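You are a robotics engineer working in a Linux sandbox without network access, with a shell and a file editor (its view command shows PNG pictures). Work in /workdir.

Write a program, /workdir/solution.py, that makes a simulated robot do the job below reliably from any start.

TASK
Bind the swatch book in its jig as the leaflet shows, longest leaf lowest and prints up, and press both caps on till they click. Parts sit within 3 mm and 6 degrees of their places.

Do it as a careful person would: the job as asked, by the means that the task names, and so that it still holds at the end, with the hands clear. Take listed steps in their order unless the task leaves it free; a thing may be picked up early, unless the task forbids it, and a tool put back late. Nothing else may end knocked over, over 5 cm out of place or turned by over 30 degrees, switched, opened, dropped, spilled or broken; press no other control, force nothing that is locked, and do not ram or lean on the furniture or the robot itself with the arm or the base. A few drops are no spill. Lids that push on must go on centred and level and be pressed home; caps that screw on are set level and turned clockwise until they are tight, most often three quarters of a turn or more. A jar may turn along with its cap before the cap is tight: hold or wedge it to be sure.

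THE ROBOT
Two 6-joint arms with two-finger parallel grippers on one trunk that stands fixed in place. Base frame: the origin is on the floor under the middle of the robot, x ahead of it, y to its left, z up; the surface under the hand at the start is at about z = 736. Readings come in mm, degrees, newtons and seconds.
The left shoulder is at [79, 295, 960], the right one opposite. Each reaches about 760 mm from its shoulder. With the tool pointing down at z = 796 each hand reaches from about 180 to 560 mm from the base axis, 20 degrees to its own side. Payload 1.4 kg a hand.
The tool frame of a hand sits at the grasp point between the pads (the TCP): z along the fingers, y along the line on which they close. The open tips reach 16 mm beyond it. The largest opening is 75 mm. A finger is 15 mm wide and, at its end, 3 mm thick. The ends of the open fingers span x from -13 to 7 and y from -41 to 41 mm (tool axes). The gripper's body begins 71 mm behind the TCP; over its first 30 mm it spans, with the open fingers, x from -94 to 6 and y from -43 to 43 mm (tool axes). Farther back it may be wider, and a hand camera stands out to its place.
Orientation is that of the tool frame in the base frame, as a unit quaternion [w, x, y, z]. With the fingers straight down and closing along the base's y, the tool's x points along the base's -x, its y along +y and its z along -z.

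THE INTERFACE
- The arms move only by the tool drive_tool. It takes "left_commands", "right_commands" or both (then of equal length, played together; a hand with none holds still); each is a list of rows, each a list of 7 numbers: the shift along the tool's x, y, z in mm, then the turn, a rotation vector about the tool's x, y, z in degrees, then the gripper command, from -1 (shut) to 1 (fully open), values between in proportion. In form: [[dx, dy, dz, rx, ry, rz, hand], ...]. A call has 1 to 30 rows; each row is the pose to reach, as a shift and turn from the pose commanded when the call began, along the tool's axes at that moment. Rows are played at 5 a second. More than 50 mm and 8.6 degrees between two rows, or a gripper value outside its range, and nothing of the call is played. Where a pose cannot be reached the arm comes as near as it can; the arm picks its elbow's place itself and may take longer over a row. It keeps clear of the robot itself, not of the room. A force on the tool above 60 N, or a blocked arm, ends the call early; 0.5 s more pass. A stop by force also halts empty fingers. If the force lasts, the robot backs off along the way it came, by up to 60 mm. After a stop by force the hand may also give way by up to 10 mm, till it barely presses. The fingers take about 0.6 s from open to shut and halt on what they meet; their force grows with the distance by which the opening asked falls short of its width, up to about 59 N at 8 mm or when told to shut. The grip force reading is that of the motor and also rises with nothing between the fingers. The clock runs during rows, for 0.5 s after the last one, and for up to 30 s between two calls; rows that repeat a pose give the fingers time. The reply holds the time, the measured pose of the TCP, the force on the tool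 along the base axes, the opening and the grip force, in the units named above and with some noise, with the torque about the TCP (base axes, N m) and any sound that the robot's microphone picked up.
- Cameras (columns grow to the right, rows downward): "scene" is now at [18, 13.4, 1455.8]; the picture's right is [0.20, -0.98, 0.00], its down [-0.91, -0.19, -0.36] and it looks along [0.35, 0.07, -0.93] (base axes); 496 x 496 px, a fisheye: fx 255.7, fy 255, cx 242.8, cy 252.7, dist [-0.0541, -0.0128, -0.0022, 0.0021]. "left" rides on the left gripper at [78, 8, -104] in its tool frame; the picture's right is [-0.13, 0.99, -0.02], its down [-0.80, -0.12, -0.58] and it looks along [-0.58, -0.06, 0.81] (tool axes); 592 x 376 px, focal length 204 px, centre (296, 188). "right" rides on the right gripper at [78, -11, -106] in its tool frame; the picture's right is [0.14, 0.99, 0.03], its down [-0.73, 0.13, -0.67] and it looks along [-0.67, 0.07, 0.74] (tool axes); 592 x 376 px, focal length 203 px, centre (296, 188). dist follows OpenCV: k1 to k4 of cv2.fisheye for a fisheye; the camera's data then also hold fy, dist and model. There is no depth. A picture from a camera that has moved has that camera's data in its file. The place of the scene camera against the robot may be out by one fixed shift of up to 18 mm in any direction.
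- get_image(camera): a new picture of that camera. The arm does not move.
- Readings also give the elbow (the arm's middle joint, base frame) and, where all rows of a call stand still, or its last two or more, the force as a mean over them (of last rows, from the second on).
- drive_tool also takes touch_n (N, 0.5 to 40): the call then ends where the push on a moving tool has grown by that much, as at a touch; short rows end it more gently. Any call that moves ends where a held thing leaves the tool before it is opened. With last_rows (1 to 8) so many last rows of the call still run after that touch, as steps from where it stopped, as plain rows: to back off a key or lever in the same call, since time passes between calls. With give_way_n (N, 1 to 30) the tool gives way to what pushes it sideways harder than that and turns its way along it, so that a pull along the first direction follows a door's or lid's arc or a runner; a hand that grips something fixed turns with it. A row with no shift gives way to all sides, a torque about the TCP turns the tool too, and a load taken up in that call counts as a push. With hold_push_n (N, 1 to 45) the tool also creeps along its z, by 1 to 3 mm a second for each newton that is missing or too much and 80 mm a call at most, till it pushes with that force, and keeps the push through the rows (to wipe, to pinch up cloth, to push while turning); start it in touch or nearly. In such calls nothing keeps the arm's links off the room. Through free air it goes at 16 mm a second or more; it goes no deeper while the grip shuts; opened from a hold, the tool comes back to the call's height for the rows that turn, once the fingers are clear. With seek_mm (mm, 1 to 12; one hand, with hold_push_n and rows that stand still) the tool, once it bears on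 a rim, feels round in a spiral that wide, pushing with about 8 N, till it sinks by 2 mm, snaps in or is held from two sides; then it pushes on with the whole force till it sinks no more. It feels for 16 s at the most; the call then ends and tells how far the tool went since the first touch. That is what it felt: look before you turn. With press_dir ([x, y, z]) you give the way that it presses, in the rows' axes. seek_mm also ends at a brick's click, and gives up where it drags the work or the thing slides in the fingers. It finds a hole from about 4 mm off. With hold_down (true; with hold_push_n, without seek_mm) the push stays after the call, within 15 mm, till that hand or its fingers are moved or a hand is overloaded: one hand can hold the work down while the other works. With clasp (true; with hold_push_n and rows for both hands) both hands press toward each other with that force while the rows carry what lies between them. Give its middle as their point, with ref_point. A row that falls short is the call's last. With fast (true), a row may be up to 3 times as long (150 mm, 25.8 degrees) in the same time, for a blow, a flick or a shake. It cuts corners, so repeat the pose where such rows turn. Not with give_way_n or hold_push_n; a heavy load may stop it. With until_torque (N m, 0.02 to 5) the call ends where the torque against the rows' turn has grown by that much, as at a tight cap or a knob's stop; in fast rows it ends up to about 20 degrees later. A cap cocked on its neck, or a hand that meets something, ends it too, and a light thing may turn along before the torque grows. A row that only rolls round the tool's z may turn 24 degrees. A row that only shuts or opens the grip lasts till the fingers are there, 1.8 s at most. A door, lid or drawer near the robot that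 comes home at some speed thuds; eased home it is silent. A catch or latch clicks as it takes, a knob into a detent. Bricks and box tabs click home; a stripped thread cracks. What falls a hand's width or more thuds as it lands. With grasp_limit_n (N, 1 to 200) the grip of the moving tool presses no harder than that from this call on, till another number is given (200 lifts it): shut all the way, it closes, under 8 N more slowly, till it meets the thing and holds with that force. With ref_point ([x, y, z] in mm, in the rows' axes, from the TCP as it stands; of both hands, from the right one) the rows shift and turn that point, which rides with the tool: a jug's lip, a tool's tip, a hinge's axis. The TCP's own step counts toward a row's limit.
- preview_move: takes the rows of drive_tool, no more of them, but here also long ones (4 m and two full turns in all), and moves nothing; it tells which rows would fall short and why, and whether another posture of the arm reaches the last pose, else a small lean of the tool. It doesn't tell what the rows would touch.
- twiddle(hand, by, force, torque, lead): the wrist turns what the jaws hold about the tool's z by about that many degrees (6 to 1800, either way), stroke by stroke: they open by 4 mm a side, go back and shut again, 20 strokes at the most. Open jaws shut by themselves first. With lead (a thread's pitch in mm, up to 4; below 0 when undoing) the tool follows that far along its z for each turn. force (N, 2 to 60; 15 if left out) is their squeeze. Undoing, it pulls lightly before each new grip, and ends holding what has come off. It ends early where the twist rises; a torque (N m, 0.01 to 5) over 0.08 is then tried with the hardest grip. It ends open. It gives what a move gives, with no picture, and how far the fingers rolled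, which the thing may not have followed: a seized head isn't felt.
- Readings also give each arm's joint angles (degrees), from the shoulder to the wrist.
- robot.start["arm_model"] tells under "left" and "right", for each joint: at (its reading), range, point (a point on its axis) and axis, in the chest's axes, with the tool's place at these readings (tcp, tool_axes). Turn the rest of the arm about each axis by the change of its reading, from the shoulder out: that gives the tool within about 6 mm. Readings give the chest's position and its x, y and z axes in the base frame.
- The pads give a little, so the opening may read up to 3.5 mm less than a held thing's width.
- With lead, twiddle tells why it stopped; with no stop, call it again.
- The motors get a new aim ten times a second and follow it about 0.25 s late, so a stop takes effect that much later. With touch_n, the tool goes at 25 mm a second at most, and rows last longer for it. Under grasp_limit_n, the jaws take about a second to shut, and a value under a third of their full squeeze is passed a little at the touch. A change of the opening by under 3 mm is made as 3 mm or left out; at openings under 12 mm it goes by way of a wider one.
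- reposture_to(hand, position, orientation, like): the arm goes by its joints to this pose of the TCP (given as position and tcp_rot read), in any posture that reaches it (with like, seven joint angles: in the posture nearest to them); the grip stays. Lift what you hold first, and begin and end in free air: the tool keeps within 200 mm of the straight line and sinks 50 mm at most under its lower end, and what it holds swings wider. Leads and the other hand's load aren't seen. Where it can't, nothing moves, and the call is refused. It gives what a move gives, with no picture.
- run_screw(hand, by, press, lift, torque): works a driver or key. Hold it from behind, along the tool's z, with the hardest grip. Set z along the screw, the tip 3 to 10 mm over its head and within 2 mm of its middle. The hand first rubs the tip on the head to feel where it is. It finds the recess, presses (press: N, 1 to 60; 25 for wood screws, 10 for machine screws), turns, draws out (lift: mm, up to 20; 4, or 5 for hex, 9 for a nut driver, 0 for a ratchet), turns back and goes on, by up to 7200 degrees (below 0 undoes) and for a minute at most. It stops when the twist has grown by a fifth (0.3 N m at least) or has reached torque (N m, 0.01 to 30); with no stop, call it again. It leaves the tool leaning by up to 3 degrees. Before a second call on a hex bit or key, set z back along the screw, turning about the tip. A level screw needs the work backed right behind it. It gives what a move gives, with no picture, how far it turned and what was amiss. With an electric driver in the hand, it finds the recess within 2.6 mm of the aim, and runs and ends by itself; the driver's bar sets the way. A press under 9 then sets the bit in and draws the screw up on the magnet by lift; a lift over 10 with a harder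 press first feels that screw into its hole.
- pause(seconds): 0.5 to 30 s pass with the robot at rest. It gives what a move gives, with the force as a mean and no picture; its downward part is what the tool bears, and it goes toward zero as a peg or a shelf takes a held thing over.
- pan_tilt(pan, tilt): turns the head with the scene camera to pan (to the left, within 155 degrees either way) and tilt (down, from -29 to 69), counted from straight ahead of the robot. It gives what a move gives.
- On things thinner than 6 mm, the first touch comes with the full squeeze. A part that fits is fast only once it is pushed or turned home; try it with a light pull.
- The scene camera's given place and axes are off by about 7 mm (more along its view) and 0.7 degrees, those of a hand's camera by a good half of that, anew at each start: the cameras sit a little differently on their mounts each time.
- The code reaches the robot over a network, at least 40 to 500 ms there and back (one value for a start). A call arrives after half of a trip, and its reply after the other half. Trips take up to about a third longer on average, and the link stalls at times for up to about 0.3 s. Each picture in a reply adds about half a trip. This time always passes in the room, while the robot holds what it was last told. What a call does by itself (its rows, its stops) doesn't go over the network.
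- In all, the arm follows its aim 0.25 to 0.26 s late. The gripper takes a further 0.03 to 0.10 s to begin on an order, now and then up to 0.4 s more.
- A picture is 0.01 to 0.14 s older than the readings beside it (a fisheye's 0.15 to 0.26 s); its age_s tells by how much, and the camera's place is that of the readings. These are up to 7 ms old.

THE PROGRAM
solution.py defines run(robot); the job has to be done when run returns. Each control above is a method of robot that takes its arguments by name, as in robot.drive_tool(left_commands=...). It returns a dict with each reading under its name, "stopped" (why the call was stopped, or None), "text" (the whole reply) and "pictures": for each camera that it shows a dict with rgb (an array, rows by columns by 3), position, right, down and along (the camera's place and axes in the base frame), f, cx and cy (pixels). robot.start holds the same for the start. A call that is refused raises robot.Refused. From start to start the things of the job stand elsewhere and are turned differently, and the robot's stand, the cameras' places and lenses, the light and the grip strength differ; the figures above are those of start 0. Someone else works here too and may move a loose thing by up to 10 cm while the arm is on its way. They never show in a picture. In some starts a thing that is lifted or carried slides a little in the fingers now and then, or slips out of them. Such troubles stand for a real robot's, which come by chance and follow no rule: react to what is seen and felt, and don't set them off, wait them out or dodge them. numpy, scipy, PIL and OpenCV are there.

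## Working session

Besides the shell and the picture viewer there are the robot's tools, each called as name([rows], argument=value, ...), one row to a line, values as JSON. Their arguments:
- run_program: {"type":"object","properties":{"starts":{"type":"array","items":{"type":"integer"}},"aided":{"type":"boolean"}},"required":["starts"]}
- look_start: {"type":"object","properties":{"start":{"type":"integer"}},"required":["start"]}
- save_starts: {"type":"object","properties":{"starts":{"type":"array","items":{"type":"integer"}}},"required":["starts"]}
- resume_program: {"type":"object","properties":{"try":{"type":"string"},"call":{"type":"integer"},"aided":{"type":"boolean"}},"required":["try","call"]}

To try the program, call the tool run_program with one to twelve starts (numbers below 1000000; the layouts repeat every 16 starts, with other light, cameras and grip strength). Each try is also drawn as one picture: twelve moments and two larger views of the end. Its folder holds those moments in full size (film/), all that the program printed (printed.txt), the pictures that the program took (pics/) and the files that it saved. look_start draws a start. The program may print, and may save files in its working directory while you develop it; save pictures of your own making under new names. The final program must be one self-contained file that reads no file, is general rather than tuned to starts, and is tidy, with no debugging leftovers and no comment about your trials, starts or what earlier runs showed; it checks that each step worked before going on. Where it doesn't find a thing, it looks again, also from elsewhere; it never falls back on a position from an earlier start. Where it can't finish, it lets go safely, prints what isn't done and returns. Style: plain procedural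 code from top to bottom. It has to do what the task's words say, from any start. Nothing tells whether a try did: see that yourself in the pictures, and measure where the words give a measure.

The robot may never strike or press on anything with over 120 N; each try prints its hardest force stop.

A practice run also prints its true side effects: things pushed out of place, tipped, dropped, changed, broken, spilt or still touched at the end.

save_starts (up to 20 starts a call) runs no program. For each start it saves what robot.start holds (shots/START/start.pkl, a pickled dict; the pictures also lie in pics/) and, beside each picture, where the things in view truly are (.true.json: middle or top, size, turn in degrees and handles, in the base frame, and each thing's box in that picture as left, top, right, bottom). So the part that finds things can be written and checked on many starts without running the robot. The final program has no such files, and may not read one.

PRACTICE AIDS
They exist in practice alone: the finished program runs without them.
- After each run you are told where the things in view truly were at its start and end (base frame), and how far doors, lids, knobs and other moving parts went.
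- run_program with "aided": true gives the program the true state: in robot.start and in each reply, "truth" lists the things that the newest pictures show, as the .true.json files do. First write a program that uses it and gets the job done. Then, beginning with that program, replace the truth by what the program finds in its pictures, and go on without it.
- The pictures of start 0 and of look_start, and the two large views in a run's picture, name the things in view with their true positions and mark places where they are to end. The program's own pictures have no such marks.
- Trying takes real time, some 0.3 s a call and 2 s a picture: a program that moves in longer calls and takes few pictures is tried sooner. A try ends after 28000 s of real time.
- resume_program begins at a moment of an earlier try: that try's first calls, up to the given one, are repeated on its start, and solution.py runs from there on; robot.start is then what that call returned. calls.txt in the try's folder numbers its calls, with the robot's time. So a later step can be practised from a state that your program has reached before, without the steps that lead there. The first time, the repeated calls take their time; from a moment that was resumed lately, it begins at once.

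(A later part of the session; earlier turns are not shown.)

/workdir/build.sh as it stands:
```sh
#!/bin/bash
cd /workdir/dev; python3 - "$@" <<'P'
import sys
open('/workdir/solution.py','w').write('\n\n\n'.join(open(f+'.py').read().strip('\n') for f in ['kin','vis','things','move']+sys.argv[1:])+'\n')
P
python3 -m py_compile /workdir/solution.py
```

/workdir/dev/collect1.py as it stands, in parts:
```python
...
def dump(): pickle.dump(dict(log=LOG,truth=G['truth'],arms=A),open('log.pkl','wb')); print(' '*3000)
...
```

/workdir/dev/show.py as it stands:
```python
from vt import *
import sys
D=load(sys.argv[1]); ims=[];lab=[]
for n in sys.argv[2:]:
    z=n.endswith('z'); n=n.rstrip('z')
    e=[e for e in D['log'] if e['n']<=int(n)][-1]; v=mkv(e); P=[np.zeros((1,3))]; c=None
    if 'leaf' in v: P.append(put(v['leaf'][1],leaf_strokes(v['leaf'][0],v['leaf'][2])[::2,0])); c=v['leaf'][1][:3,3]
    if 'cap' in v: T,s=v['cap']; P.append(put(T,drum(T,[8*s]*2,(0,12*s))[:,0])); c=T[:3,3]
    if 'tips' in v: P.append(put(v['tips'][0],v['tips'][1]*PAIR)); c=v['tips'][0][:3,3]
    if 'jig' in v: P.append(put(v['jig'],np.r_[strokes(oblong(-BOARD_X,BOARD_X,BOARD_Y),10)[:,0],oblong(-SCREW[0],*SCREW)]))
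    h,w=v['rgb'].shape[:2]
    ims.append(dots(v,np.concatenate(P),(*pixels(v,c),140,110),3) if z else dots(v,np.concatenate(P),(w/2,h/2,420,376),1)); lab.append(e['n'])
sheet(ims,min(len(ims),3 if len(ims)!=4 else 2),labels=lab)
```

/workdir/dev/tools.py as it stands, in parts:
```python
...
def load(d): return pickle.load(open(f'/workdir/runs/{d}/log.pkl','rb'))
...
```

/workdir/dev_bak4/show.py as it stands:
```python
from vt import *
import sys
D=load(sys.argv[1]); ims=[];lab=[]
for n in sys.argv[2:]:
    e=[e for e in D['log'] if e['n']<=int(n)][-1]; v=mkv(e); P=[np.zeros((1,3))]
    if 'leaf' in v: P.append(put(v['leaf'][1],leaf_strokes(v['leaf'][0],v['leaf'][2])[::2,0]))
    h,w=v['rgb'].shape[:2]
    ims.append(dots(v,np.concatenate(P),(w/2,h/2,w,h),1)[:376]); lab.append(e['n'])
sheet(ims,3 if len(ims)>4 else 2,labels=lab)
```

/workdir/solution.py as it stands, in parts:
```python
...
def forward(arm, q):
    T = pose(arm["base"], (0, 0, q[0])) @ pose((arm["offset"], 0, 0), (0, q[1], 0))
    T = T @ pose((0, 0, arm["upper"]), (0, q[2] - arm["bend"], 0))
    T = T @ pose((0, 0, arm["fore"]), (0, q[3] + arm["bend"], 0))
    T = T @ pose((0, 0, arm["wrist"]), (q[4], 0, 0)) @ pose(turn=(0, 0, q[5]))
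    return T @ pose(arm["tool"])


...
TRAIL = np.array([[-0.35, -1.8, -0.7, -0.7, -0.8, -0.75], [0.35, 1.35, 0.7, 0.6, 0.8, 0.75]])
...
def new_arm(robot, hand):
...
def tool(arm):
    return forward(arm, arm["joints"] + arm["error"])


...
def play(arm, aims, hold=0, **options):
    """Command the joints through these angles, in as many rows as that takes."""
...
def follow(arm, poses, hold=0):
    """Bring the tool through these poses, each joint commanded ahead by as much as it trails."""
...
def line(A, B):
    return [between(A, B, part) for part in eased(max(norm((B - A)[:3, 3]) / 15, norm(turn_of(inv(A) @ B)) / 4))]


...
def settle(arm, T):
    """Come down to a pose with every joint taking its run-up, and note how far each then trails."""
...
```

```bash
cd /workdir && cat dev/vis.py dev/things.py dev/vt.py dev/tools.py
```

```text
# ---------------------------------------------------------------- pictures

OPEN = 75.0
# Outline of a finger in the tool frame, y counted from its pad: the outer edge down to the tip, then the inner one.
FINGER = np.array([(6, 22.5, -50), (5.75, 7.35, -13.47), (5.52, 2.6, 13.86), (5.52, 0, 13.86), (-6.73, -0.39, 12.54),
                   (-44.8, 1.72, -30)])


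def camera_pose(picture):
    T = pose(picture["position"])
    T[:3, :3] = Rotation.from_matrix(np.column_stack([picture[k] for k in ("right", "down", "along")])).as_matrix()
    return T


def pixels(view, points):
    """Where points of the camera's frame lie in its picture."""
    if "dist" in view:
        r = np.hypot(points[..., 0], points[..., 1]) + 1e-9
        t = np.arctan2(r, points[..., 2])
        gain = t * (1 + sum(k * t ** (2 * i + 2) for i, k in enumerate(view["dist"]))) / r
    else:
        gain = 1 / np.maximum(points[..., 2], 1)
    centre = np.array([view["cx"], view["cy"]]) - 0.5
    return points[..., :2] * gain[..., None] * [view["f"], view.get("fy", view["f"])] + centre


def sample(image, uv, how=cv2.INTER_CUBIC):
    uv = np.clip(uv, -9, 999).astype(np.float32)
    return cv2.remap(image, uv[..., 0], uv[..., 1], how)


def ramp(value, zero, one):
    return np.clip((value - zero) / (one - zero), 0, 1)


def hide(mask, uv, margin=2):
    corners = [np.round(uv).astype(np.int32)]
    cv2.fillPoly(mask, corners, 0)
    cv2.polylines(mask, corners, True, 0, 2 * margin)


def beside_gripper(view, mount, width):
    """1 where a hand's camera sees past its own gripper."""
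    mask = np.ones(view["rgb"].shape[:2], np.float32)
    finger = np.vstack([[(6, 25, -66), (6, 25, -54)], FINGER, [(-85, 2, -75)]]) + [0, width / 2, 0]
    body = [(6, -75, -62), (6, 75, -62), (6, 75, -105), (6, -75, -105)]
    for outline in (finger, finger * [1, -1, 1], body):
        hide(mask, pixels(view, put(inv(mount), outline)))
    return mask


def plane_pixels(view, x, y, z):
    """Pixels of points of the base frame, and which of them the view shows."""
    points = put(inv(view["pose"]), np.dstack([x, y, z + 0 * x]))
    uv = pixels(view, points)
    return uv, sample(view["clear"], uv, cv2.INTER_NEAREST) * (points[..., 2] > 30)


def table_colour(view, table):
    uv, seen = plane_pixels(view, *np.meshgrid(np.arange(240, 700, 6.0), np.arange(-600, 600, 6.0)), table)
    rgb = sample(cv2.blur(view["rgb"], (3, 3)), uv)[seen > 0] + 1.0
    if len(rgb) < 200:
        rgb = view["rgb"][view["clear"] > 0] + 1.0
    pale = rgb.min(1) / rgb.max(1)
    rgb = rgb[pale >= min(0.62, np.median(pale))]
    return np.median(rgb[rgb.sum(1) >= 0.6 * np.percentile(rgb.sum(1), 90)], 0)


def likeness(view, kind):
    """How much (0 to 1) each pixel has this kind of colour."""
    hue, sat, val = cv2.split(cv2.cvtColor(cv2.GaussianBlur(view["colour"], (0, 0), 0.6), cv2.COLOR_RGB2HSV))
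    if kind in HUES:
        middle, spread, least_sat, least_val = HUES[kind]
        off = abs((hue - middle + 180) % 360 - 180)
        return (ramp(off, spread + 4, spread - 4) * ramp(sat, 0.7 * least_sat, 1.3 * least_sat)
                * ramp(val, 0.8 * least_val, 1.2 * least_val))
    if kind == "dark":
        return ramp(val, 0.62, 0.48) * ramp(sat * val, 0.17, 0.1)
    if kind == "pale":
        return ramp(val, 0.55, 0.75) * ramp(sat, 0.25, 0.15)
    if kind == "coloured":
        return 1 - likeness(view, "pale")
    grey = view["colour"].min(2)
    if kind == "clutter":
        edges = cv2.morphologyEx(cv2.GaussianBlur(grey, (0, 0), 1), cv2.MORPH_GRADIENT, np.ones((3, 3)))
        return np.maximum(ramp(edges, 0.08, 0.16), ramp(sat, 0.2, 0.3))
    patch = np.ones((5, 5) if "dist" in view else (15, 15))
    if kind == "lilac":
        blue = cv2.GaussianBlur(view["colour"][..., 2] - view["colour"][..., 1], (0, 0), 0.7)
        return ramp(cv2.morphologyEx(np.maximum(blue, -0.03), cv2.MORPH_TOPHAT, patch), 0.025, 0.1)
    paper = cv2.morphologyEx(cv2.blur(grey, (2, 2)), cv2.MORPH_CLOSE, patch)
    return ramp(grey / (paper + 0.01), 0.95, 0.7) * ramp(paper, 0.65, 0.85)


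# Hue, its spread, least saturation and least brightness, with the table taken as white.
HUES = {"purple": (266, 27, 0.22, 0.25), "teal": (183, 24, 0.22, 0.3), "red": (354, 21, 0.4, 0.4),
        "yellow": (52, 18, 0.42, 0.75), "wood": (28, 24, 0.2, 0.25)}


def soft(view, kind):
    return cv2.GaussianBlur(likeness(view, kind), (0, 0), 1)


def match(view, boxes, z, xs, ys, headings, step=2.5, count=1):
    """Best (score, pose) of a flat thing at height z. A box is: kind of colour, x from, x to, y from, y to, weight."""
    x, y = np.meshgrid(np.arange(xs[0] - 150, xs[1] + 150, step), np.arange(ys[0] - 150, ys[1] + 150, step))
    uv, seen = plane_pixels(view, x, y, z)
    maps = {kind: (sample(likeness(view, kind), uv, cv2.INTER_LINEAR) * seen + 0.3 * (1 - seen)).astype(np.float32)
            for kind in {box[0] for box in boxes}}
    middle = (min(box[1] for box in boxes) + max(box[2] for box in boxes)) / 2
    n = int(max(np.hypot(abs(box[i] - middle), box[k]) for box in boxes for i in (1, 2) for k in (3, 4)) / step) + 1
    grid = np.dstack([*np.meshgrid(*[np.arange(-n, n + 1) * step] * 2), np.zeros((2 * n + 1,) * 2)])
    best, turn = np.full(x.shape, -9.0), np.zeros(x.shape)
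    for heading in headings:
        u, v, _ = put(pose((middle, 0, 0), (0, 0, -heading)), grid).transpose(2, 0, 1)
        kernels = dict.fromkeys(maps, 0)
        for kind, x0, x1, y0, y1, weight in boxes:
            inside = ramp(np.minimum(u - x0, x1 - u), -step / 2, step / 2)
            inside = inside * ramp(np.minimum(v - y0, y1 - v), -step / 2, step / 2)
            kernels[kind] = kernels[kind] + weight * inside / inside.sum()
        score = sum(cv2.filter2D(maps[kind], -1, kernels[kind]) for kind in maps)
        turn[score > best] = heading
        best = np.maximum(best, score)
    best[(x < xs[0]) | (x > xs[1]) | (y < ys[0]) | (y > ys[1])] = -9
    best -= 1 - cv2.blur(seen.astype(np.float32), (n, n))
    found = []
    for _ in range(count):
        i = np.unravel_index(best.argmax(), best.shape)
        found.append((best[i], pose((x[i], y[i], z), (0, 0, turn[i])) @ pose((-middle, 0, 0))))
        best[np.hypot(x - x[i], y - y[i]) < 25] = -9
    return found


def box_score(view, boxes, T):
    """The score of match for one pose in the camera's frame."""
    maps, score = {kind: likeness(view, kind) for kind in {box[0] for box in boxes}}, 0
    for kind, x0, x1, y0, y1, weight in boxes:
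        x, y = np.meshgrid(np.arange(x0 + 0.5, x1, 1.5), np.arange(y0 + 0.5, y1, 1.5))
        uv = pixels(view, put(T, np.dstack([x, y, 0 * x])))
        seen = sample(view["clear"], uv, cv2.INTER_NEAREST)
        score += weight * (sample(maps[kind], uv, cv2.INTER_LINEAR) * seen).sum() / (seen.sum() + 1)
    return score


def strokes(corners, length=6.0, trim=1.5):
    """A line through the corners, cut into short strokes (n x 2 x 3)."""
    parts = []
    for a, b in zip(np.array(corners, float), np.array(corners[1:], float)):
        span = norm(b - a)
        points = a + (b - a) * np.linspace(trim, span - trim, max(1, round(span / length)) + 1)[:, None] / span
        parts.append(np.stack([points[:-1], points[1:]], 1))
    return np.concatenate(parts)


def oblong(x0, x1, half, z=0.0):
    return np.array([(x1, half, z), (x1, -half, z), (x0, -half, z), (x0, half, z), (x1, half, z)])


def ring(x, y, z, radius, count=12):
    t = np.linspace(2 * np.pi, 0, count + 1)
    return np.column_stack([x + radius * np.cos(t), y + radius * np.sin(t), z + 0 * t])


def find_edges(image, clear, ends, reach):
    """For strokes in a picture: the edge point near each, the stroke's outward normal, and the edge's contrast."""
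    along = ends[:, 1] - ends[:, 0]
    normal = along[:, ::-1] * [1, -1] / (np.linalg.norm(along, axis=1)[:, None] + 1e-9)
    offsets = np.arange(-reach - 1, reach + 1.01, 0.25)
    line = ends[:, :1] + along[:, None] * np.linspace(0.07, 0.93, 7)[:, None]
    uv = (line[:, :, None] + normal[:, None, None] * offsets[:, None]).reshape(-1, len(offsets), 2)
    profile = sample(image, uv).reshape(len(ends), 7, len(offsets), -1).mean(1)
    seen = sample(clear, uv, cv2.INTER_NEAREST).reshape(len(ends), 7, -1).min(1)
    fall = profile[:, :-6] - profile[:, 6:]
    fall = fall[..., 0] if image.ndim == 2 else np.linalg.norm(fall, axis=2)
    before, here, after, offsets = fall[:, :-2], fall[:, 1:-1], fall[:, 2:], offsets[4:-4]
    score = here * (here >= before) * (here > after) * seen[:, :-8] * seen[:, 8:] * (1 - 0.4 * (offsets / reach) ** 2)
    i = np.arange(len(ends)), score.argmax(1)
    shift = offsets[i[1]] + 0.125 * (before[i] - after[i]) / np.minimum(before[i] - 2 * here[i] + after[i], -1e-6)
    good = score[i] > 0
    return ends.mean(1) + normal * (shift * good)[:, None], normal, here[i] * good


def fit(view, outline, spread, image, reaches, start=None, clear=None, contrast=0.12):
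    """Numbers x (near 0 by spread) that lay the strokes outline(x) on edges, and which strokes found theirs."""
    x = np.zeros(len(spread)) if start is None else start
    clear = view["clear"] if clear is None else clear
    for reach in reaches:
        point, normal, strength = find_edges(image, clear, pixels(view, outline(x)), reach)
        slack = 0.1 + 0.15 * reach
        gaps, *nudged = [((pixels(view, outline(x + step)).mean(1) - point) * normal).sum(1)
                         for step in [0, *np.diag(spread) / 1000]]
        slope, step = (np.array(nudged) - gaps).T * 1000, np.zeros(len(x))
        for width in (6 * slack, 3 * slack, 1.5 * slack, 1.5 * slack):
            weight = ramp(strength, contrast / 2, 2 * contrast) / np.hypot(1, (gaps + slope @ step) / width) / slack
            pull = slope.T * weight**2
            step = -np.linalg.solve(pull @ slope + np.eye(len(x)), pull @ gaps + x / spread)
        x, gaps = x + step * spread, gaps + slope @ step
    seen = sample(clear, pixels(view, outline(x)), cv2.INTER_NEAREST).min(1) > 0
    return x, np.where(seen, (abs(gaps) < 2 * slack) & (strength > contrast), np.nan)


def rim(T, edges, depth):
    """The top edges of a slab at T in the camera's frame; where a side face shows, its lower edge instead."""
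    along = edges[:, 1] - edges[:, 0]
    to_camera = inv(T)[:3, 3] - edges[:, 0]
    shows = along[:, 0] * to_camera[:, 1] > along[:, 1] * to_camera[:, 0]
    return edges - shows[:, None, None] * depth * UP


def fit_mount(views, mount):
    """Where a hand's camera truly sits on the tool, from the outline of the open fingers in its pictures."""
    edges = np.concatenate([strokes(FINGER[:3], 8, 2), strokes(FINGER[2:4], 8, 0.4), strokes(FINGER[3:5], 4, 2),
                            strokes(FINGER[4:], 8, 3)]) + [0, OPEN / 2, 0]
    edges = np.concatenate([edges[:, ::-1], edges * [1, -1, 1]])
    darkness = -np.mean([view["colour"].mean(2) for view in views], 0)
    x, found = fit(views[0], lambda x: put(inv(pose(x[:3]) @ mount @ pose(turn=x[3:])), edges),
                   np.array([3, 2, 4, 0.3, 0.3, 0.3]), darkness, (14, 8, 4, 3, 2, 2), clear=np.ones_like(darkness))
    return pose(x[:3]) @ mount @ pose(turn=x[3:]), np.mean(found)
# ---------------------------------------------------------------- what the things look like

# The leaves in binding order: length, colour of the print. A leaf's frame lies on its upper face midway between the
# holes, x toward the head. These are the measures at size 1; the size of the set is measured against the jig.
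LEAVES = {"floral leaf": (215, "purple"), "striped leaf": (180, "teal"), "spotted leaf": (145, "red"),
          "zigzag leaf": (110, "yellow"), "title cover": (75, None)}
HEAD, HALF, THICK, HOLE_Y, HOLE_R = 13.0, 27.0, 3.9, 14.0, 3.5
PAIR = np.array([(0, HOLE_Y, 0), (0, -HOLE_Y, 0)])


def leaf_boxes(name, size):
    length, colour = LEAVES[name]
    tail = HEAD - length
    holes = [("ink", -3, 3, y - 3, y + 3, 0.12) for y in (-HOLE_Y, HOLE_Y)]
    if colour:
        boxes = [(colour, tail, -HEAD, -HALF, HALF, 1.2), (colour, tail, HEAD, HALF + 1, HALF + 10, -0.4),
                 (colour, tail, HEAD, -HALF - 10, -HALF - 1, -0.4), (colour, tail - 10, tail, -HALF, HALF, -0.2),
                 (colour, -HEAD, HEAD, -HALF, HALF, -0.2), ("pale", -HEAD, HEAD, -HALF, HALF, 0.1)]
    else:
        boxes = [("pale", tail, HEAD, -HALF, HALF, 0.4), ("coloured", tail + 6, HEAD - 4, 4 - HALF, HALF - 4, -1),
                 ("pale", tail, HEAD, HALF + 1, HALF + 9, -0.2), ("pale", tail, HEAD, -HALF - 9, -HALF - 1, -0.2),
                 ("lilac", tail - 1, tail + 4, -HALF, HALF, 0.5), ("lilac", tail - 14, tail - 4, -HALF, HALF, -0.5),
                 ("lilac", tail + 6, -19, -14, -6, 0.6), ("lilac", tail + 6, HEAD, -3, HALF, -1),
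                 ("ink", tail + 6, -19, -13, -7, 0.3), ("ink", tail + 6, -19, 2, 7, 0.2),
                 ("ink", tail + 8, -8, 11, 23, -0.4), ("ink", -11, 10, -8, 8, -0.3)]
    return [(kind, *(size * v for v in box), weight) for kind, *box, weight in boxes + holes]


def hole_strokes(size):
    return size * np.concatenate([strokes(ring(0, y, 0, HOLE_R)[::-1], trim=0) for y in (HOLE_Y, -HOLE_Y)])


def leaf_strokes(name, size):
    """The edges on a leaf's upper face; the rims of the holes come last."""
    length, colour = LEAVES[name]
    line = -HEAD if colour else HEAD - length + 2.7
    lines = [oblong(HEAD - length, HEAD, HALF), [(line, HALF, 0), (line, -HALF, 0)]]
    return np.concatenate([size * strokes(corners, 10) for corners in lines] + [hole_strokes(size)])


def fit_pose(view, T, edges, spread, image, reaches, start=None, **options):
    """Refine a thing's pose in the camera's frame. T is what is expected, give or take spread (mm and degrees)."""
    step = np.eye(4) if start is None else inv(T) @ start
    x, found = fit(view, lambda x: put(T @ pose(x[:3], x[3:]), edges), np.array(spread, float), image, reaches,
                   np.r_[step[:3, 3], turn_of(step)], **options)
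    return T @ pose(x[:3], x[3:]), found


def share(found, least=10):
    return np.nansum(found) / max(least, np.isfinite(found).sum())


def onto_spots(view, T, image, centres, radii, reach, step=1.0):
    """T (camera's frame) slid in its plane to where round spots are darker than all about them, and by how much."""
    shifts = np.array([(x, y, 0) for x, y in itertools.product(*[np.arange(-r, r + step / 2, step) for r in reach])])
    depths = []
    for centre in centres:
        points = np.vstack([ring(*centre, radii[0], 5)] + [ring(*centre, radius) for radius in radii[1:]])
        uv = pixels(view, put(T, shifts[:, None] + points))
        values = np.where(sample(view["clear"], uv, cv2.INTER_NEAREST), sample(image, uv), np.nan)
        depths.append(np.fmax(np.sort(values[:, 6:], 1)[:, 1:4].mean(1) - values[:, :5].mean(1), 0))
    score = np.min(depths, 0) + 0.3 * np.max(depths, 0) - 0.002 * np.linalg.norm(shifts, axis=1)
    return T @ pose(shifts[score.argmax()]), score.max()


def fit_leaf(view, name, size, guess, reach, tilts=(0,)):
    """Pose of a leaf in the camera's frame, and how well (0 to 1) its outline, holes and print fit."""
    grey, edges, holes = view["colour"].min(2), leaf_strokes(name, size), hole_strokes(size)
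    smooth = cv2.GaussianBlur(grey, (0, 0), 1)
    guess = onto_spots(view, guess, smooth, size * PAIR, (2.2, 6.5, 9), (reach, min(reach, 9)))[0]
    fits = []
    for roll, pitch in itertools.product(tilts, tilts):
        T = guess @ pose(turn=(roll, pitch, 0))
        if reach:
            T = fit_pose(view, T, holes, (3, 3, 6, 0.1, 0.1, 3), grey, (4, 2), contrast=0.08)[0]
        T, found = fit_pose(view, T, edges, (3, 3, 5, 1, 1, 2), view["colour"], (4, 2.5, 1.5), contrast=0.08)
        fits.append((T, 0.6 * share(found[:-24], 15) + 0.4 * share(found[-24:], 24) - np.hypot(roll, pitch) / 400))
        if fits[-1][1] > 0.92:
            break
    T, quality = max(fits, key=lambda fit: fit[1])
    view["print"] = box_score(view, leaf_boxes(name, size), T)  #D
    return T, min(quality, 0.3 + box_score(view, leaf_boxes(name, size), T))


def spot_leaf(view, name, size, near, radius):
    """Pose (base frame) and fit of a leaf whose middle lies within radius of a place, as a hand's camera sees it."""
    x, y, z = near
    T = match(view, leaf_boxes(name, size), z, (x - radius, x + radius), (y - radius, y + radius),
              range(0, 360, 4), 2.0)[0][1]
    length, colour = LEAVES[name]
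    about = pose((-size * (length if colour else length - 2 * HEAD), 0, 0), (0, 0, 180))
    seen, quality = None, -9
    for tilts in (0,), (0, 7, -7, 15, -15, 25, -25):
        if quality < 0.88:
            fits = [fit_leaf(view, name, size, inv(view["pose"]) @ guess, 16, tilts) for guess in (T, T @ about)]
            if max(fit[1] for fit in fits) > quality + 0.06:
                seen, quality = max(fits, key=lambda fit: fit[1])
    return view["pose"] @ seen, quality


# The jig's frame lies in the middle of its board's upper face, x toward the posts.
BOARD_X, BOARD_Y, BOARD_THICK, SCREW = 133.4, 45.5, 6.0, (126.5, 29.85, 0.5)
JIG_BOXES = [("dark", -105, 105, -27, 27, 1), ("dark", -138, 138, -46, 46, -0.7), ("wood", -138, 138, 33, 46, 0.5),
             ("wood", -138, 138, -46, -33, 0.5), ("wood", 122, 138, -46, 46, 0.25), ("wood", -138, -122, -46, 46, 0.25)]


def fit_jig(view, guess, spread, reaches):
    """Pose of the jig in the camera's frame, from its board's outline and screws, and how well it fits."""
    edges, wood = rim(guess, strokes(oblong(-BOARD_X, BOARD_X, BOARD_Y), 8, 3), BOARD_THICK), soft(view, "wood")
    T = fit_pose(view, guess, edges, spread, wood, reaches)[0]
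    screws = [screw for screw in oblong(-SCREW[0], *SCREW)[:4] if put(T, screw)[2] < 260]
    if screws:
        T = onto_spots(view, T, wood, screws, (2, 5.6), (reaches[0], 1))[0]
    edges = np.concatenate([edges] + [strokes(ring(*screw, 4), trim=0) for screw in screws])
    T, found = fit_pose(view, guess, edges, spread, view["colour"], (3, 2, 1.5), T)
    return T, share(found, 20)


def shows_end(view, jig):
    """Whether a picture holds each of the screws beyond the posts, which fix the jig's place along its length."""
    uv = pixels(view, put(jig, [(BOARD_X, SCREW[1], 0), (BOARD_X, -SCREW[1], 0)]))
    return uv[:, 1] > 4


# The back cover: half its length and width, its thickness; its posts' place from its middle , height and radius.
COVER_X, COVER_Y, COVER_THICK, POST_X, POST_TOP, POST_R = 112.5, 30.0, 5.0, 96.0, 34.0, 2.75
RECESS, FENCE = 1.016, 4.0  # a cover above this size lies on top of the jig's fences


def fit_cover(view):
    """Pose of the back cover in the jig's frame, and its size."""
    edges = strokes(oblong(-COVER_X, COVER_X, COVER_Y), 10, 3)
    x, found = fit(view, lambda x: put(view["jig"] @ pose((x[0], x[1], 6), (0, 0, x[2])), (1 + x[3]) * edges),
                   np.array([8, 8, 4, 0.05]), soft(view, "dark"), (14, 8, 4, 3, 2))
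    return pose((x[0], x[1], 0), (0, 0, x[2])), 1 + x[3], share(found)


def fit_tips(view, size, guess, reach, height, which):
    """Pose (camera's frame) of the point midway between the posts' tips, and how well they show.

    On the dark cover the shiny tips stand out; over paper, which lies that height below them, the darker shanks."""
    grey, centres = cv2.GaussianBlur(view["colour"].min(2), (0, 0), 0.6), size * PAIR[list(which)]
    edges = np.concatenate([strokes(ring(*centre, 1.5), trim=0) for centre in centres])
    spread = 1, 1, 0.01, 0.01, 0.01, 0.01
    if height:
        T, depth = onto_spots(view, guess, grey, centres - UP * height / 2, (2, 7.5, 9), (reach, reach), 0.5)
        shanks = np.concatenate([centre + drum(T @ pose(centre), (1.5, POST_R * size, 3.2 * size), (0, -2.5, -height))
                                 for centre in centres])
        T = fit_pose(view, T, shanks, spread, -grey, (3, 2))[0]
        T, found = fit_pose(view, T, np.concatenate([edges, shanks[:, ::-1]]), spread, grey, (1.5, 1.5), contrast=0.06)
    else:
        T, depth = onto_spots(view, guess, -grey, centres, (0.7, 2.4), (reach, reach), 0.3)
        T, found = fit_pose(view, T, edges, spread, grey, (1.5, 1.5), contrast=0.06)
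    return T, share(found) * (depth > 0.08)


# A cap's frame lies in the middle of its mouth, z toward its domed top.
CAP_R, CAP_SIDE, CAP_TOP = 8.0, 12.0, 14.0
CAP_BOXES = [("purple", -7, 7, -7, 7, 1.3), ("purple", -24, 24, -24, 24, -2)]


def drum(T, radii, heights):
    """The silhouette of a round thing that stands at T in the camera's frame."""
    points = np.concatenate([ring(0, 0, z, radius, 16)[1:] for radius, z in zip(radii, heights)])
    seen = put(T, points)
    hull = cv2.convexHull((seen[:, :2] / seen[:, 2:]).astype(np.float32), returnPoints=False)[:, 0]
    return strokes(points[[*hull, hull[0]]], 4, 0)


def fit_cap(view, size, guess, spread, reaches):
    purple = soft(view, "purple")
    shape = [size * CAP_R] * 2, (0, size * CAP_SIDE)
    T = fit_pose(view, guess, drum(guess, *shape), spread, purple, reaches)[0]
    T, found = fit_pose(view, guess, drum(T, *shape), spread, view["colour"], (2, 1.5), T)
    return T, share(found) * sample(purple, pixels(view, put(T, [[(0, 0, size * CAP_SIDE)]])))[0, 0]


def spot_cap(view, size, near, radius):
    x, y, z = near
    T = match(view, CAP_BOXES, z + 8, (x - radius, x + radius), (y - radius, y + radius), [0], 1.5)[0][1]
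    seen, quality = fit_cap(view, size, inv(view["pose"]) @ T @ pose((0, 0, -8)), (9, 9, 4, 0.5, 0.5, 0.01), (6, 3))
    return view["pose"] @ seen, quality


def leaflet_outline(view, table, heading):
    """The part of the table's plane that the leaflet hides, found by its two small pictures of the bound book."""
    x, y = np.meshgrid(np.arange(350, 950, 3.0), np.arange(-500, 500, 3.0))
    uv, _ = plane_pixels(view, x, y, table)
    near = [cv2.dilate(cv2.blur(sample(likeness(view, kind), uv), (3, 3)), np.ones((13, 13))) for kind in ("red", "teal")]
    near = np.min(near, 0)
    points = np.dstack([x, y])[near > max(0.1, near.max() / 3)]
    if not len(points):
        return None
    spread, axes = np.linalg.eigh(np.cov(points.T, bias=True))
    if spread[1] > 30**2:
        heading = np.degrees(np.arctan2(*axes[::-1, 1])) % 180
    corners = strokes([(-160, 50, 0), (345, 50, 0), (450, -500, 0), (-240, -500, 0), (-160, 50, 0)], 50, 0)[:, 0]
    return put(pose((*(points.min(0) + points.max(0)) / 2, table), (0, 0, heading)), corners)
from kin import *
from tools import *
exec(open('/workdir/dev/vis.py').read())
exec(open('/workdir/dev/things.py').read())
from vis0 import draw,RUNS,scale_of,table_of
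MO=pickle.load(open('/workdir/dev/mounts.pkl','rb'))
def mkview(d,e):
    v=dict(e['pic']); h=e['cam']
    if h=='scene': v['pose']=camera_pose(v); v['clear']=np.ones(v['rgb'].shape[:2],np.float32)
    else: v['pose']=e['read'][h]@MO[d,h]; v['clear']=beside_gripper(v,MO[d,h],e['r'][h+'_grip_width'])
    v['clear'][[0,1,-2,-1]]=0; v['clear'][:,[0,1,-2,-1]]=0
    v['colour']=(v['rgb']/table_colour(v,740)).astype(np.float32); return v
exec(open('/workdir/dev/move.py').read())
def mkv(e):
    v=dict(e); v['rgb']=cv2.imdecode(e['rgb'],1)
    v['clear']=beside_gripper(v,e['mount'],e['width']) if 'mount' in e else np.ones(v['rgb'].shape[:2],np.float32); return balanced(v,e['table'])
def dots(v,P,box,k=3,col=(0,255,0),r=16):
    "zoomed crop box=(cx,cy,w,h) with camera-frame points P"
    o=(int(np.clip(box[0]-box[2]/2,0,v['rgb'].shape[1]-box[2])),int(np.clip(box[1]-box[3]/2,0,v['rgb'].shape[0]-box[3]))); im=zoom(v['rgb'],(*o,o[0]+box[2],o[1]+box[3]),k)
    for p in pixels(v,np.reshape(P,(-1,3))): cv2.circle(im,tuple((((p-o+.5)*k-.5)*16).astype(int).tolist()),r,col,-1,cv2.LINE_AA,4)
    return im
ER=pickle.load(open('/workdir/dev/errors.pkl','rb'))
def mkcal(d,e,D):
    v=mkview(d,e); h=e['cam']; a=D['arms'][h]; v['pose']=pose(-ER[d][:3])@forward(a,joints_for(a,e['read'][h])[0]+ER[d,h])@MO[d,h]; return v
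import pickle,glob,numpy as np,cv2
np.set_printoptions(precision=2, suppress=True, linewidth=170)
def load(d): return pickle.load(open(f'/workdir/runs/{d}/log.pkl','rb'))
def sheet(ims,cols,out='/workdir/pics/a.png',labels=None):
    h=max(i.shape[0] for i in ims);w=max(i.shape[1] for i in ims)
    W=np.zeros((h*((len(ims)+cols-1)//cols),w*cols,3),np.uint8)
    for k,i in enumerate(ims):
        i=np.ascontiguousarray(np.clip(i,0,255).astype(np.uint8))
        if i.ndim==2: i=np.dstack([i]*3)
        if labels:
            cv2.putText(i,str(labels[k]),(3,13),0,.45,(0,0,0),3);cv2.putText(i,str(labels[k]),(3,13),0,.45,(255,255,0),1)
        W[h*(k//cols):h*(k//cols)+i.shape[0],w*(k%cols):w*(k%cols)+i.shape[1]]=i
    cv2.imwrite(out,W[...,::-1])
def zoom(im,box,k): return cv2.resize(im[box[1]:box[3],box[0]:box[2]],None,fx=k,fy=k,interpolation=cv2.INTER_CUBIC)
def plot(x,y,c,xr,yr,size=240,grid=.5):
    im=np.full((size,size,3),255,np.uint8); f=lambda a,b:(int((a/xr+1)/2*size),int((1-b/yr)/2*size))
    for g in np.arange(-10,10)*grid: cv2.line(im,f(-xr,g),f(xr,g),(200,)*3 if g else (0,0,0))
    cv2.line(im,f(0,-yr),f(0,yr),(0,0,0)); im[:,0]=0; im[0]=0
    for a,b,k in zip(x,y,c): cv2.circle(im,f(a,b),2,[(255,0,0),(255,160,0),(0,0,255),(0,170,200)][int(k)],-1)
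    return im
```

```bash
cd /workdir/dev && python3 show.py 023_start15 264 345 348 517 529 581
```

```text
(no output)
```

View /workdir/pics/a.png

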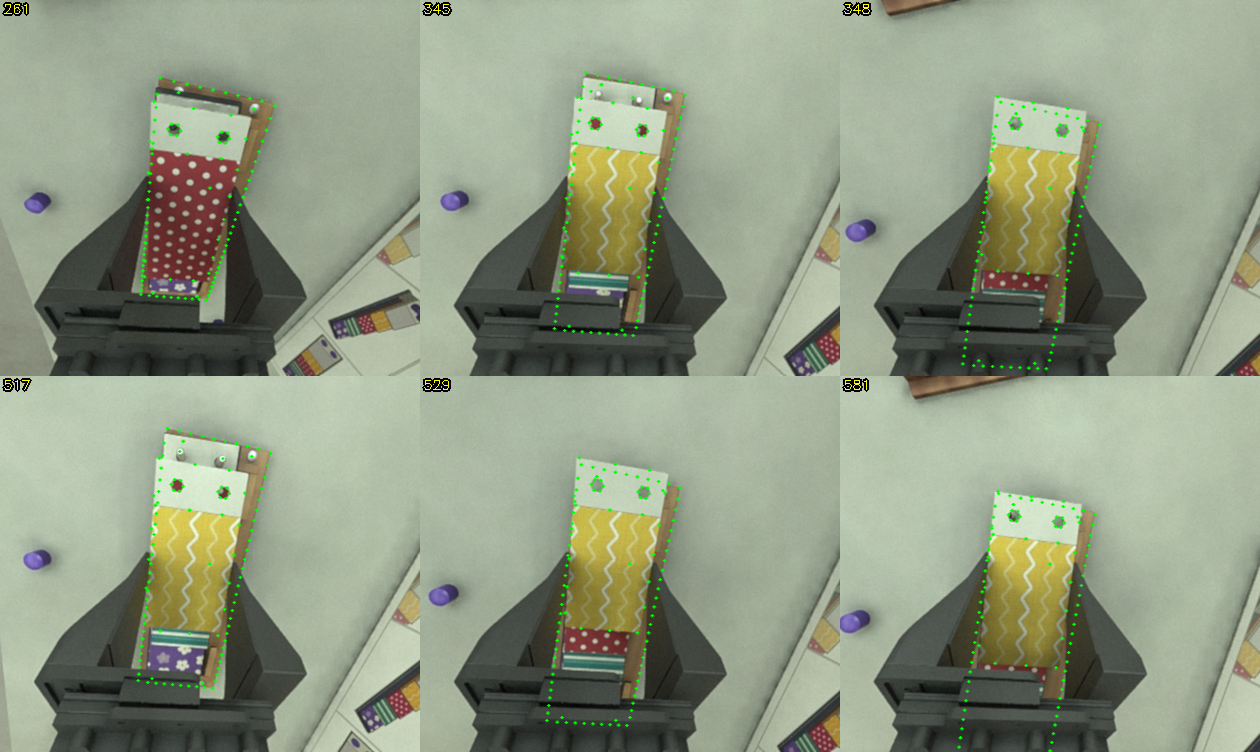

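```bash
cd /workdir/dev && python3 - <<'P'
from tools import *
D=load('023_start11')
for n,h,q,need,kick,rest,q2 in D['taps']:
    if 95<n<300: print(n,h[0],q.round(0),'need',need[3:],'kick',kick[3:],'rest-q',(rest-q)[1:4],'d',(q2-q))
a=D['job']['arms'][0]; print({k:a[k] for k in ('base','offset','upper','fore','bend','wrist','tool','error','trail')})
P
```

```text
96 l [-34.  71.  31.  83.  -4.  59.] need [-0.7   0.35  0.  ] kick [-4.2   2.08 -0.  ] rest-q [-0.07  0.9   0.23] d [ 0.02 -0.04 -0.19  0.44  0.29 -0.11]
97 l [-34.  71.  30.  83.  -4.  59.] need [-0.7   0.12  0.23] kick [-4.2   1.67  2.03] rest-q [-0.03  1.09  0.23] d [-0.12  0.01  0.31  0.51  0.17  0.3 ]
98 l [-34.  71.  31.  84.  -3.  60.] need [-0.7  -0.43 -0.23] kick [-4.2  -2.19 -1.53] rest-q [-0.04  0.78  0.23] d [ 0.19  0.12  2.38 -1.05 -0.29  0.11]
99 l [-33.  71.  33.  83.  -4.  60.] need [-0.7   0.42 -0.14] kick [-3.9   2.22 -1.65] rest-q [-0.15 -1.59  0.23] d [ 0.   -0.08 -0.02 -0.87  0.39 -0.1 ]
100 l [-33.  71.  33.  82.  -3.  60.] need [-0.7  0.  -0. ] kick [-3.73 -0.   -0.  ] rest-q [-0.07 -1.57  0.23] d [-0.11  0.02 -0.99 -1.    0.01 -0.  ]
102 l [-34.  71.  31.  81.  -3.  60.] need [-0.   -0.24 -0.  ] kick [-0.   -1.94 -0.  ] rest-q [-0.6   0.28  0.23] d [ 0.03 -0.54  0.55  0.14 -0.3  -0.11]
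103 l [-34.  71.  32.  81.  -4.  59.] need [-0.54  0.14  0.  ] kick [-3.11  1.7  -0.  ] rest-q [-0.06 -0.28  0.23] d [ 0.03 -0.03 -0.01  0.    0.19  0.  ]
104 l [-34.  71.  32.  81.  -3.  59.] need [-0.52  0.    0.15] kick [-3.37 -0.    1.81] rest-q [-0.03 -0.27  0.23] d [-0.02  0.06  0.12 -0.14  0.    0.29]
105 l [-34.  71.  32.  81.  -3.  60.] need [-0.48 -0.   -0.16] kick [-3.58 -0.   -1.72] rest-q [-0.09 -0.39  0.23] d [-0.07 -0.03 -1.01 -0.19 -0.01 -0.1 ]
106 l [-34.  71.  31.  81.  -4.  60.] need [ 0.4  -0.21 -0.  ] kick [ 1.38 -1.83 -0.  ] rest-q [-0.06  0.62  0.23] d [-0.03 -0.02  0.73  0.38 -0.18  0.  ]
107 l [-34.  71.  32.  81.  -4.  60.] need [-0.49 -0.14 -0.17] kick [-3.79 -1.72 -1.81] rest-q [-0.04 -0.11  0.23] d [-0.03  0.   -0.08 -0.08 -0.19 -0.31]
108 l [-34.  71.  32.  81.  -4.  59.] need [-0.37 -0.    0.  ] kick [-3.53 -0.   -0.  ] rest-q [-0.05 -0.02  0.23] d [ 0.07  0.06  0.56 -1.14 -0.03  0.11]
109 l [-34.  71.  32.  80.  -4.  59.] need [0.41 0.2  0.  ] kick [ 1.42  1.76 -0.  ] rest-q [-0.11 -0.58  0.23] d [ 0.05 -0.04 -0.31  0.42  0.31 -0.11]
135 r [   2.   34.  108.   31.    8. -108.] need [ 0.27 -0.7  -0.  ] kick [ 1.5  -2.68 -0.  ] rest-q [-0.17 -0.09 -0.1 ] d [-0.11 -0.03 -0.13  0.35 -0.57 -0.11]
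136 r [   2.   34.  107.   31.    7. -108.] need [ 0.   -0.46 -0.  ] kick [-0.   -2.34 -0.  ] rest-q [-0.13  0.04 -0.1 ] d [ 0.13  0.03  0.02  0.1  -0.61 -0.  ]
137 r [   2.   34.  107.   32.    7. -108.] need [-0.    0.43 -0.  ] kick [-0.    2.14 -0.  ] rest-q [-0.16  0.02 -0.1 ] d [-0.1  -0.03  0.04 -0.06  0.11  0.01]
161 l [-51.  73.  36.  74.   2.  21.] need [-0.25 -0.4   0.  ] kick [-2.99 -2.19 -0.  ] rest-q [-0.48  0.48  0.2 ] d [-0.03 -0.45  0.17  0.41 -0.3  -0.08]
162 l [-51.  73.  36.  75.   2.  21.] need [-0.7  -0.18  0.  ] kick [-4.2  -1.86 -0.  ] rest-q [-0.04  0.31  0.2 ] d [-0.02 -0.17  0.41 -0.91 -0.23  0.01]
176 l [-32.  67.  37.  79.   1.  62.] need [-0.63 -0.19  0.38] kick [-3.86 -1.83  2.12] rest-q [-0.5   0.75  0.07] d [-0.03 -0.49  0.34  0.42 -0.23  0.45]
177 l [-32.  66.  37.  79.   0.  63.] need [-0.7 -0.  -0. ] kick [-4.2 -0.  -0. ] rest-q [-0.01  0.41  0.07] d [ 0.01  0.06  0.19 -1.06  0.    0.11]
178 l [-32.  66.  38.  78.   0.  63.] need [-0.35 -0.   -0.21] kick [-3.21 -0.   -1.76] rest-q [-0.08  0.22  0.07] d [-0.05 -0.06 -0.02  0.11 -0.02 -0.2 ]
179 l [-32.  66.  38.  78.   0.  63.] need [-0.45 -0.16 -0.  ] kick [-3.71 -1.72 -0.  ] rest-q [-0.01  0.24  0.07] d [-0.03  0.02 -0.92  0.46 -0.29  0.01]
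180 l [-32.  66.  37.  79.   0.  63.] need [-0.23  0.   -0.  ] kick [-3.25 -0.   -0.  ] rest-q [-0.03  1.16  0.07] d [0.07 0.   0.12 0.03 0.01 0.09]
181 l [-32.  66.  37.  79.   0.  63.] need [-0.33  0.22 -0.  ] kick [-3.46  1.69 -0.  ] rest-q [-0.03  1.04  0.07] d [-0.08  0.05  0.32 -0.61  0.2   0.  ]
182 l [-32.  66.  37.  78.   0.  63.] need [ 0.   -0.22 -0.2 ] kick [-0.   -1.71 -1.75] rest-q [-0.08  0.72  0.07] d [ 0.04 -0.08 -0.12  0.63 -0.22 -0.3 ]
183 l [-32.  66.  37.  79.  -0.  63.] need [-0.52  0.12  0.  ] kick [-3.55  1.51 -0.  ] rest-q [-0.    0.84  0.07] d [-0.01  0.06  0.03 -0.21  0.11  0.1 ]
184 l [-32.  66.  37.  78.   0.  63.] need [-0.33 -0.    0.  ] kick [-3.46 -0.   -0.  ] rest-q [-0.07  0.82  0.07] d [-0.07 -0.01  0.55 -0.37  0.02  0.01]
185 l [-32.  66.  38.  78.   0.  63.] need [-0.39 -0.25 -0.  ] kick [-3.54 -1.77 -0.  ] rest-q [-0.06  0.27  0.07] d [ 0.04 -0.02  0.01 -0.77 -0.21 -0.  ]
187 l [-32.  66.  37.  78.  -0.  63.] need [ 0.55  0.51 -0.  ] kick [ 1.69  2.3  -0.  ] rest-q [-0.49  0.99  0.07] d [ 0.02 -0.47  0.76  0.51  0.58 -0.05]
188 l [-32.  66.  38.  78.   0.  63.] need [-0.5 -0.   0. ] kick [-3.47 -0.   -0.  ] rest-q [-0.02  0.23  0.07] d [ 0.02  0.03 -0.53  0.24  0.03 -0.09]
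189 l [-32.  66.  37.  79.   0.  63.] need [-0.35  0.    0.16] kick [-3.46 -0.    1.6 ] rest-q [-0.05  0.76  0.07] d [-0.05 -0.01  0.04 -0.34 -0.02  0.09]
195 l [-32.  72.  36.  77.   1.  63.] need [-0.51  0.32  0.  ] kick [-3.8   1.85 -0.  ] rest-q [-0.51  0.73  0.07] d [-0.01 -0.26 -1.74  1.07  0.18 -0.14]
196 l [-32.  72.  35.  78.   1.  63.] need [-0.38  0.    0.  ] kick [-3.55 -0.   -0.  ] rest-q [-0.25  2.46  0.07] d [-0.01  0.07  1.81 -0.76  0.    0.19]
197 l [-32.  72.  36.  77.   1.  63.] need [-0.7  0.   0. ] kick [-3.9 -0.  -0. ] rest-q [-0.32  0.65  0.07] d [ 0.03 -0.16  0.85 -1.53  0.02  0.  ]
216 l [ 1. 68. 39. 74.  2. 63.] need [-0.7  -0.    0.47] kick [-3.6  -0.    2.29] rest-q [-0.3   0.67 -0.07] d [-0.09 -0.33 -0.41  0.13 -0.04  0.39]
217 l [ 1. 67. 39. 74.  2. 63.] need [-0.53 -0.23 -0.  ] kick [-3.56 -1.76 -0.  ] rest-q [ 0.03  1.07 -0.07] d [ 0.06 -0.01  2.21 -1.48 -0.19  0.1 ]
218 l [ 1. 67. 41. 73.  2. 63.] need [-0.7  0.  -0. ] kick [-3.6 -0.  -0. ] rest-q [ 0.05 -1.13 -0.07] d [ 0.    0.01 -0.05 -0.94  0.   -0.01]
219 l [ 1. 67. 41. 72.  2. 63.] need [ 0.23  0.   -0.  ] kick [ 1.08 -0.   -0.  ] rest-q [ 0.03 -1.09 -0.07] d [-0.03 -0.03 -0.33  0.18  0.01  0.  ]
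220 l [ 1. 67. 41. 72.  2. 63.] need [ 0.31  0.   -0.  ] kick [ 1.3 -0.  -0. ] rest-q [ 0.07 -0.75 -0.07] d [ 0.    0.02 -0.79  0.1  -0.    0.  ]
221 l [ 1. 67. 40. 72.  2. 63.] need [ 0.7  0.  -0. ] kick [ 2.29 -0.   -0.  ] rest-q [ 0.05  0.04 -0.07] d [ 0.02  0.03  0.2   0.08 -0.01  0.  ]
222 l [ 1. 67. 40. 72.  2. 63.] need [ 0.6  0.  -0. ] kick [ 2.39 -0.   -0.  ] rest-q [ 0.02 -0.16 -0.07] d [-0.04 -0.01 -0.41  0.8   0.01 -0.  ]
224 l [ 1. 68. 39. 73.  2. 63.] need [ 0.15  0.3  -0.  ] kick [ 1.28  1.96 -0.  ] rest-q [-0.27  0.76 -0.07] d [-0.02 -0.3   0.49  0.41  0.3  -0.1 ]
225 l [ 1. 67. 40. 73.  2. 63.] need [-0.63 -0.    0.  ] kick [-3.23 -0.   -0.  ] rest-q [ 0.03  0.26 -0.07] d [ 0.06 -0.04  0.03 -0.24  0.01  0.09]
226 l [ 1. 67. 40. 73.  2. 63.] need [-0.4  0.  -0. ] kick [-3.07 -0.   -0.  ] rest-q [ 0.07  0.24 -0.07] d [ 0.02  0.03 -0.11 -0.03 -0.01  0.01]
227 l [ 1. 67. 40. 73.  2. 63.] need [-0.29  0.   -0.  ] kick [-3.15 -0.   -0.  ] rest-q [ 0.04  0.34 -0.07] d [-0.02 -0.01 -0.3  -0.29  0.   -0.  ]
228 l [ 1. 67. 39. 73.  2. 63.] need [ 0.24  0.   -0.  ] kick [ 1.2 -0.  -0. ] rest-q [ 0.05  0.64 -0.07] d [-0.03  0.01 -0.03  0.46  0.01  0.01]
235 l [ 1. 72. 35. 77.  2. 63.] need [-0.33  0.7   0.  ] kick [-3.22  2.76 -0.  ] rest-q [-0.52  0.76 -0.17] d [-0.03 -0.41  0.46 -0.5   0.58 -0.05]
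236 l [ 1. 72. 35. 76.  2. 63.] need [-0.15  0.36  0.  ] kick [-2.7   2.21 -0.  ] rest-q [-0.11  0.3  -0.17] d [-0.07 -0.01 -0.25 -0.29  0.32 -0.  ]
237 l [ 1. 72. 35. 76.  3. 63.] need [ 0.3  -0.16  0.  ] kick [ 1.1  -1.67 -0.  ] rest-q [-0.1   0.55 -0.17] d [-0.05  0.01 -0.08  0.33 -0.02 -0.1 ]
239 l [ 1. 72. 34. 77.  3. 63.] need [0.4  0.   0.47] kick [ 1.27 -0.    2.37] rest-q [-0.42  1.2  -0.17] d [ 0.01 -0.31  0.63  0.11  0.07  0.25]
245 l [ 1. 71. 37. 76.  2. 63.] need [-0.51 -0.35  0.  ] kick [-3.28 -2.19 -0.  ] rest-q [-0.41  0.33 -0.09] d [-0.06 -0.3  -0.69  0.2  -0.44 -0.04]
246 l [ 1. 70. 36. 76.  1. 63.] need [-0.21 -0.    0.  ] kick [-2.98 -0.   -0.  ] rest-q [-0.11  1.03 -0.09] d [ 0.01  0.02  0.42 -0.29 -0.1  -0.  ]
247 l [ 1. 70. 36. 76.  1. 63.] need [-0.22  0.    0.  ] kick [-2.91 -0.   -0.  ] rest-q [-0.14  0.61 -0.09] d [ 0.03 -0.01 -0.04  0.05 -0.01  0.01]
248 l [ 1. 70. 36. 76.  1. 63.] need [-0.23  0.17  0.  ] kick [-3.21  1.86 -0.  ] rest-q [-0.12  0.65 -0.09] d [-0.08  0.    1.84 -1.15  0.33 -0.01]
249 l [ 1. 70. 38. 75.  1. 63.] need [-0.42 -0.39  0.  ] kick [-3.29 -2.18 -0.  ] rest-q [-0.12 -1.19 -0.09] d [-0.03  0.02 -2.05  0.32 -0.32  0.02]
250 l [ 1. 70. 36. 75.  1. 63.] need [ 0.7 -0.   0. ] kick [ 2.17 -0.   -0.  ] rest-q [-0.15  0.86 -0.09] d [ 0.08 -0.01 -0.07  0.75  0.01 -0.01]
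257 l [ 1. 71. 33. 77.  2. 63.] need [ 0.7 -0.  -0. ] kick [ 2.11 -0.   -0.  ] rest-q [-0.52  0.77 -0.22] d [-0.03 -0.29 -0.84  1.   -0.05 -0.15]
258 l [ 1. 71. 32. 78.  2. 63.] need [ 0.39 -0.   -0.  ] kick [ 1.2 -0.  -0. ] rest-q [-0.23  1.61 -0.22] d [ 0.02  0.07 -0.71  1.11 -0.01  0.1 ]
265 l [ 1. 69. 37. 75.  2. 63.] need [-0.31  0.4   0.  ] kick [-3.36  2.16 -0.  ] rest-q [-0.49  0.69 -0.29] d [ 0.02 -0.26 -0.1  -0.26  0.34 -0.1 ]
271 l [ 1. 70. 36. 75.  2. 64.] need [ 0.37 -0.17 -0.  ] kick [ 1.15 -1.81 -0.  ] rest-q [-0.44  0.6  -0.22] d [-0.11 -0.34  0.39 -0.07 -0.21 -0.01]
272 l [ 1. 70. 36. 75.  2. 64.] need [ 0.15 -0.27 -0.  ] kick [ 1.03 -1.95 -0.  ] rest-q [-0.11  0.21 -0.22] d [ 0.02 -0.01 -0.    0.2  -0.21 -0.1 ]
279 l [ 1. 71. 36. 75.  2. 64.] need [ 0.45 -0.5  -0.  ] kick [ 1.58 -2.49 -0.  ] rest-q [-0.54  0.77 -0.23] d [-0.04 -0.27  0.59  0.54 -0.45 -0.12]
280 l [ 1. 71. 36. 76.  2. 63.] need [-0.51 -0.17 -0.  ] kick [-3.82 -1.88 -0.  ] rest-q [-0.27  0.18 -0.23] d [-0.05 -0.    0.11 -1.08 -0.38 -0.01]
281 l [ 1. 71. 36. 75.  1. 63.] need [ 0.49  0.   -0.  ] kick [ 1.57 -0.   -0.  ] rest-q [-0.26  0.07 -0.23] d [ 0.07 -0.01  0.65 -0.16  0.01  0.11]
282 l [ 1. 71. 37. 75.  1. 64.] need [ 0.19  0.25 -0.  ] kick [ 1.26  1.92 -0.  ] rest-q [-0.26 -0.58 -0.23] d [-0.05  0.02  0.08 -0.04  0.29  0.01]
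284 l [ 1. 71. 36. 75.  2. 63.] need [ 0.2 -0.  -0. ] kick [ 1.51 -0.   -0.  ] rest-q [-0.58 -0.17 -0.23] d [ 0.01 -0.29  0.52 -0.23  0.12  0.06]
299 l [ 1. 69. 39. 74.  2. 64.] need [-0.45  0.32 -0.  ] kick [-3.4   2.02 -0.  ] rest-q [-0.54  0.75 -0.16] d [-0.19 -0.28  0.51 -0.42  0.28 -0.05]
{'base': array([ 59.9, 300.2, 960.1]), 'offset': 20.024984394500777, 'upper': 263.99609845601884, 'fore': 252.2507680860457, 'bend': np.float64(13.768055179771409), 'wrist': 74.05440107425895, 'tool': array([ 44.01,  -0.01, 166.28]), 'error': array([-2.21, -0.9 ,  1.07, -2.68, -2.45,  1.55]), 'trail': array([[-0.35, -1.8 , -0.7 ,  0.3 , -0.8 , -0.75],
       [ 0.34,  1.15,  0.89,  0.6 ,  0.7 ,  0.99]])}
```

```bash
cd /workdir && cp solution.py dev/sol_run023.txt && cat > dev/exp5.py <<'P'
import pickle
def run(robot):
    arm=new_arm(robot,'left'); rng=np.random.default_rng(1); out=[]
    for q0 in np.array([[35,55,34,80,2,63.],[35,48,50,75,2,63.]]):
        for c in 0,.6,1.1,1.6:
            follow(arm,line(tool(arm),forward(arm,q0-[0,6,0,0,0,0])),2); settle(arm,forward(arm,q0))
            arm['trail']=TRAIL.copy()
            rest=arm['joints']+TRAIL.mean(0)
            for i in range(30 if q0[2]<40 else 16):
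                q=arm['joints']; s=np.sign(q0[3]-q[3]+rng.normal()*1.0); k=s*rng.uniform(1,3)
                rest=np.r_[rest[:3],(q+TRAIL.mean(0))[3:]]
                play(arm,[rest,rest+k*np.array([0,-c,0,1,0,0]),rest],1)
                out.append((q0[2],c,k,q,rest,arm['joints']))
    pickle.dump(out,open('log.pkl','wb')); print(' '*3000)
P
./build.sh exp5
```

```text
(no output)
```

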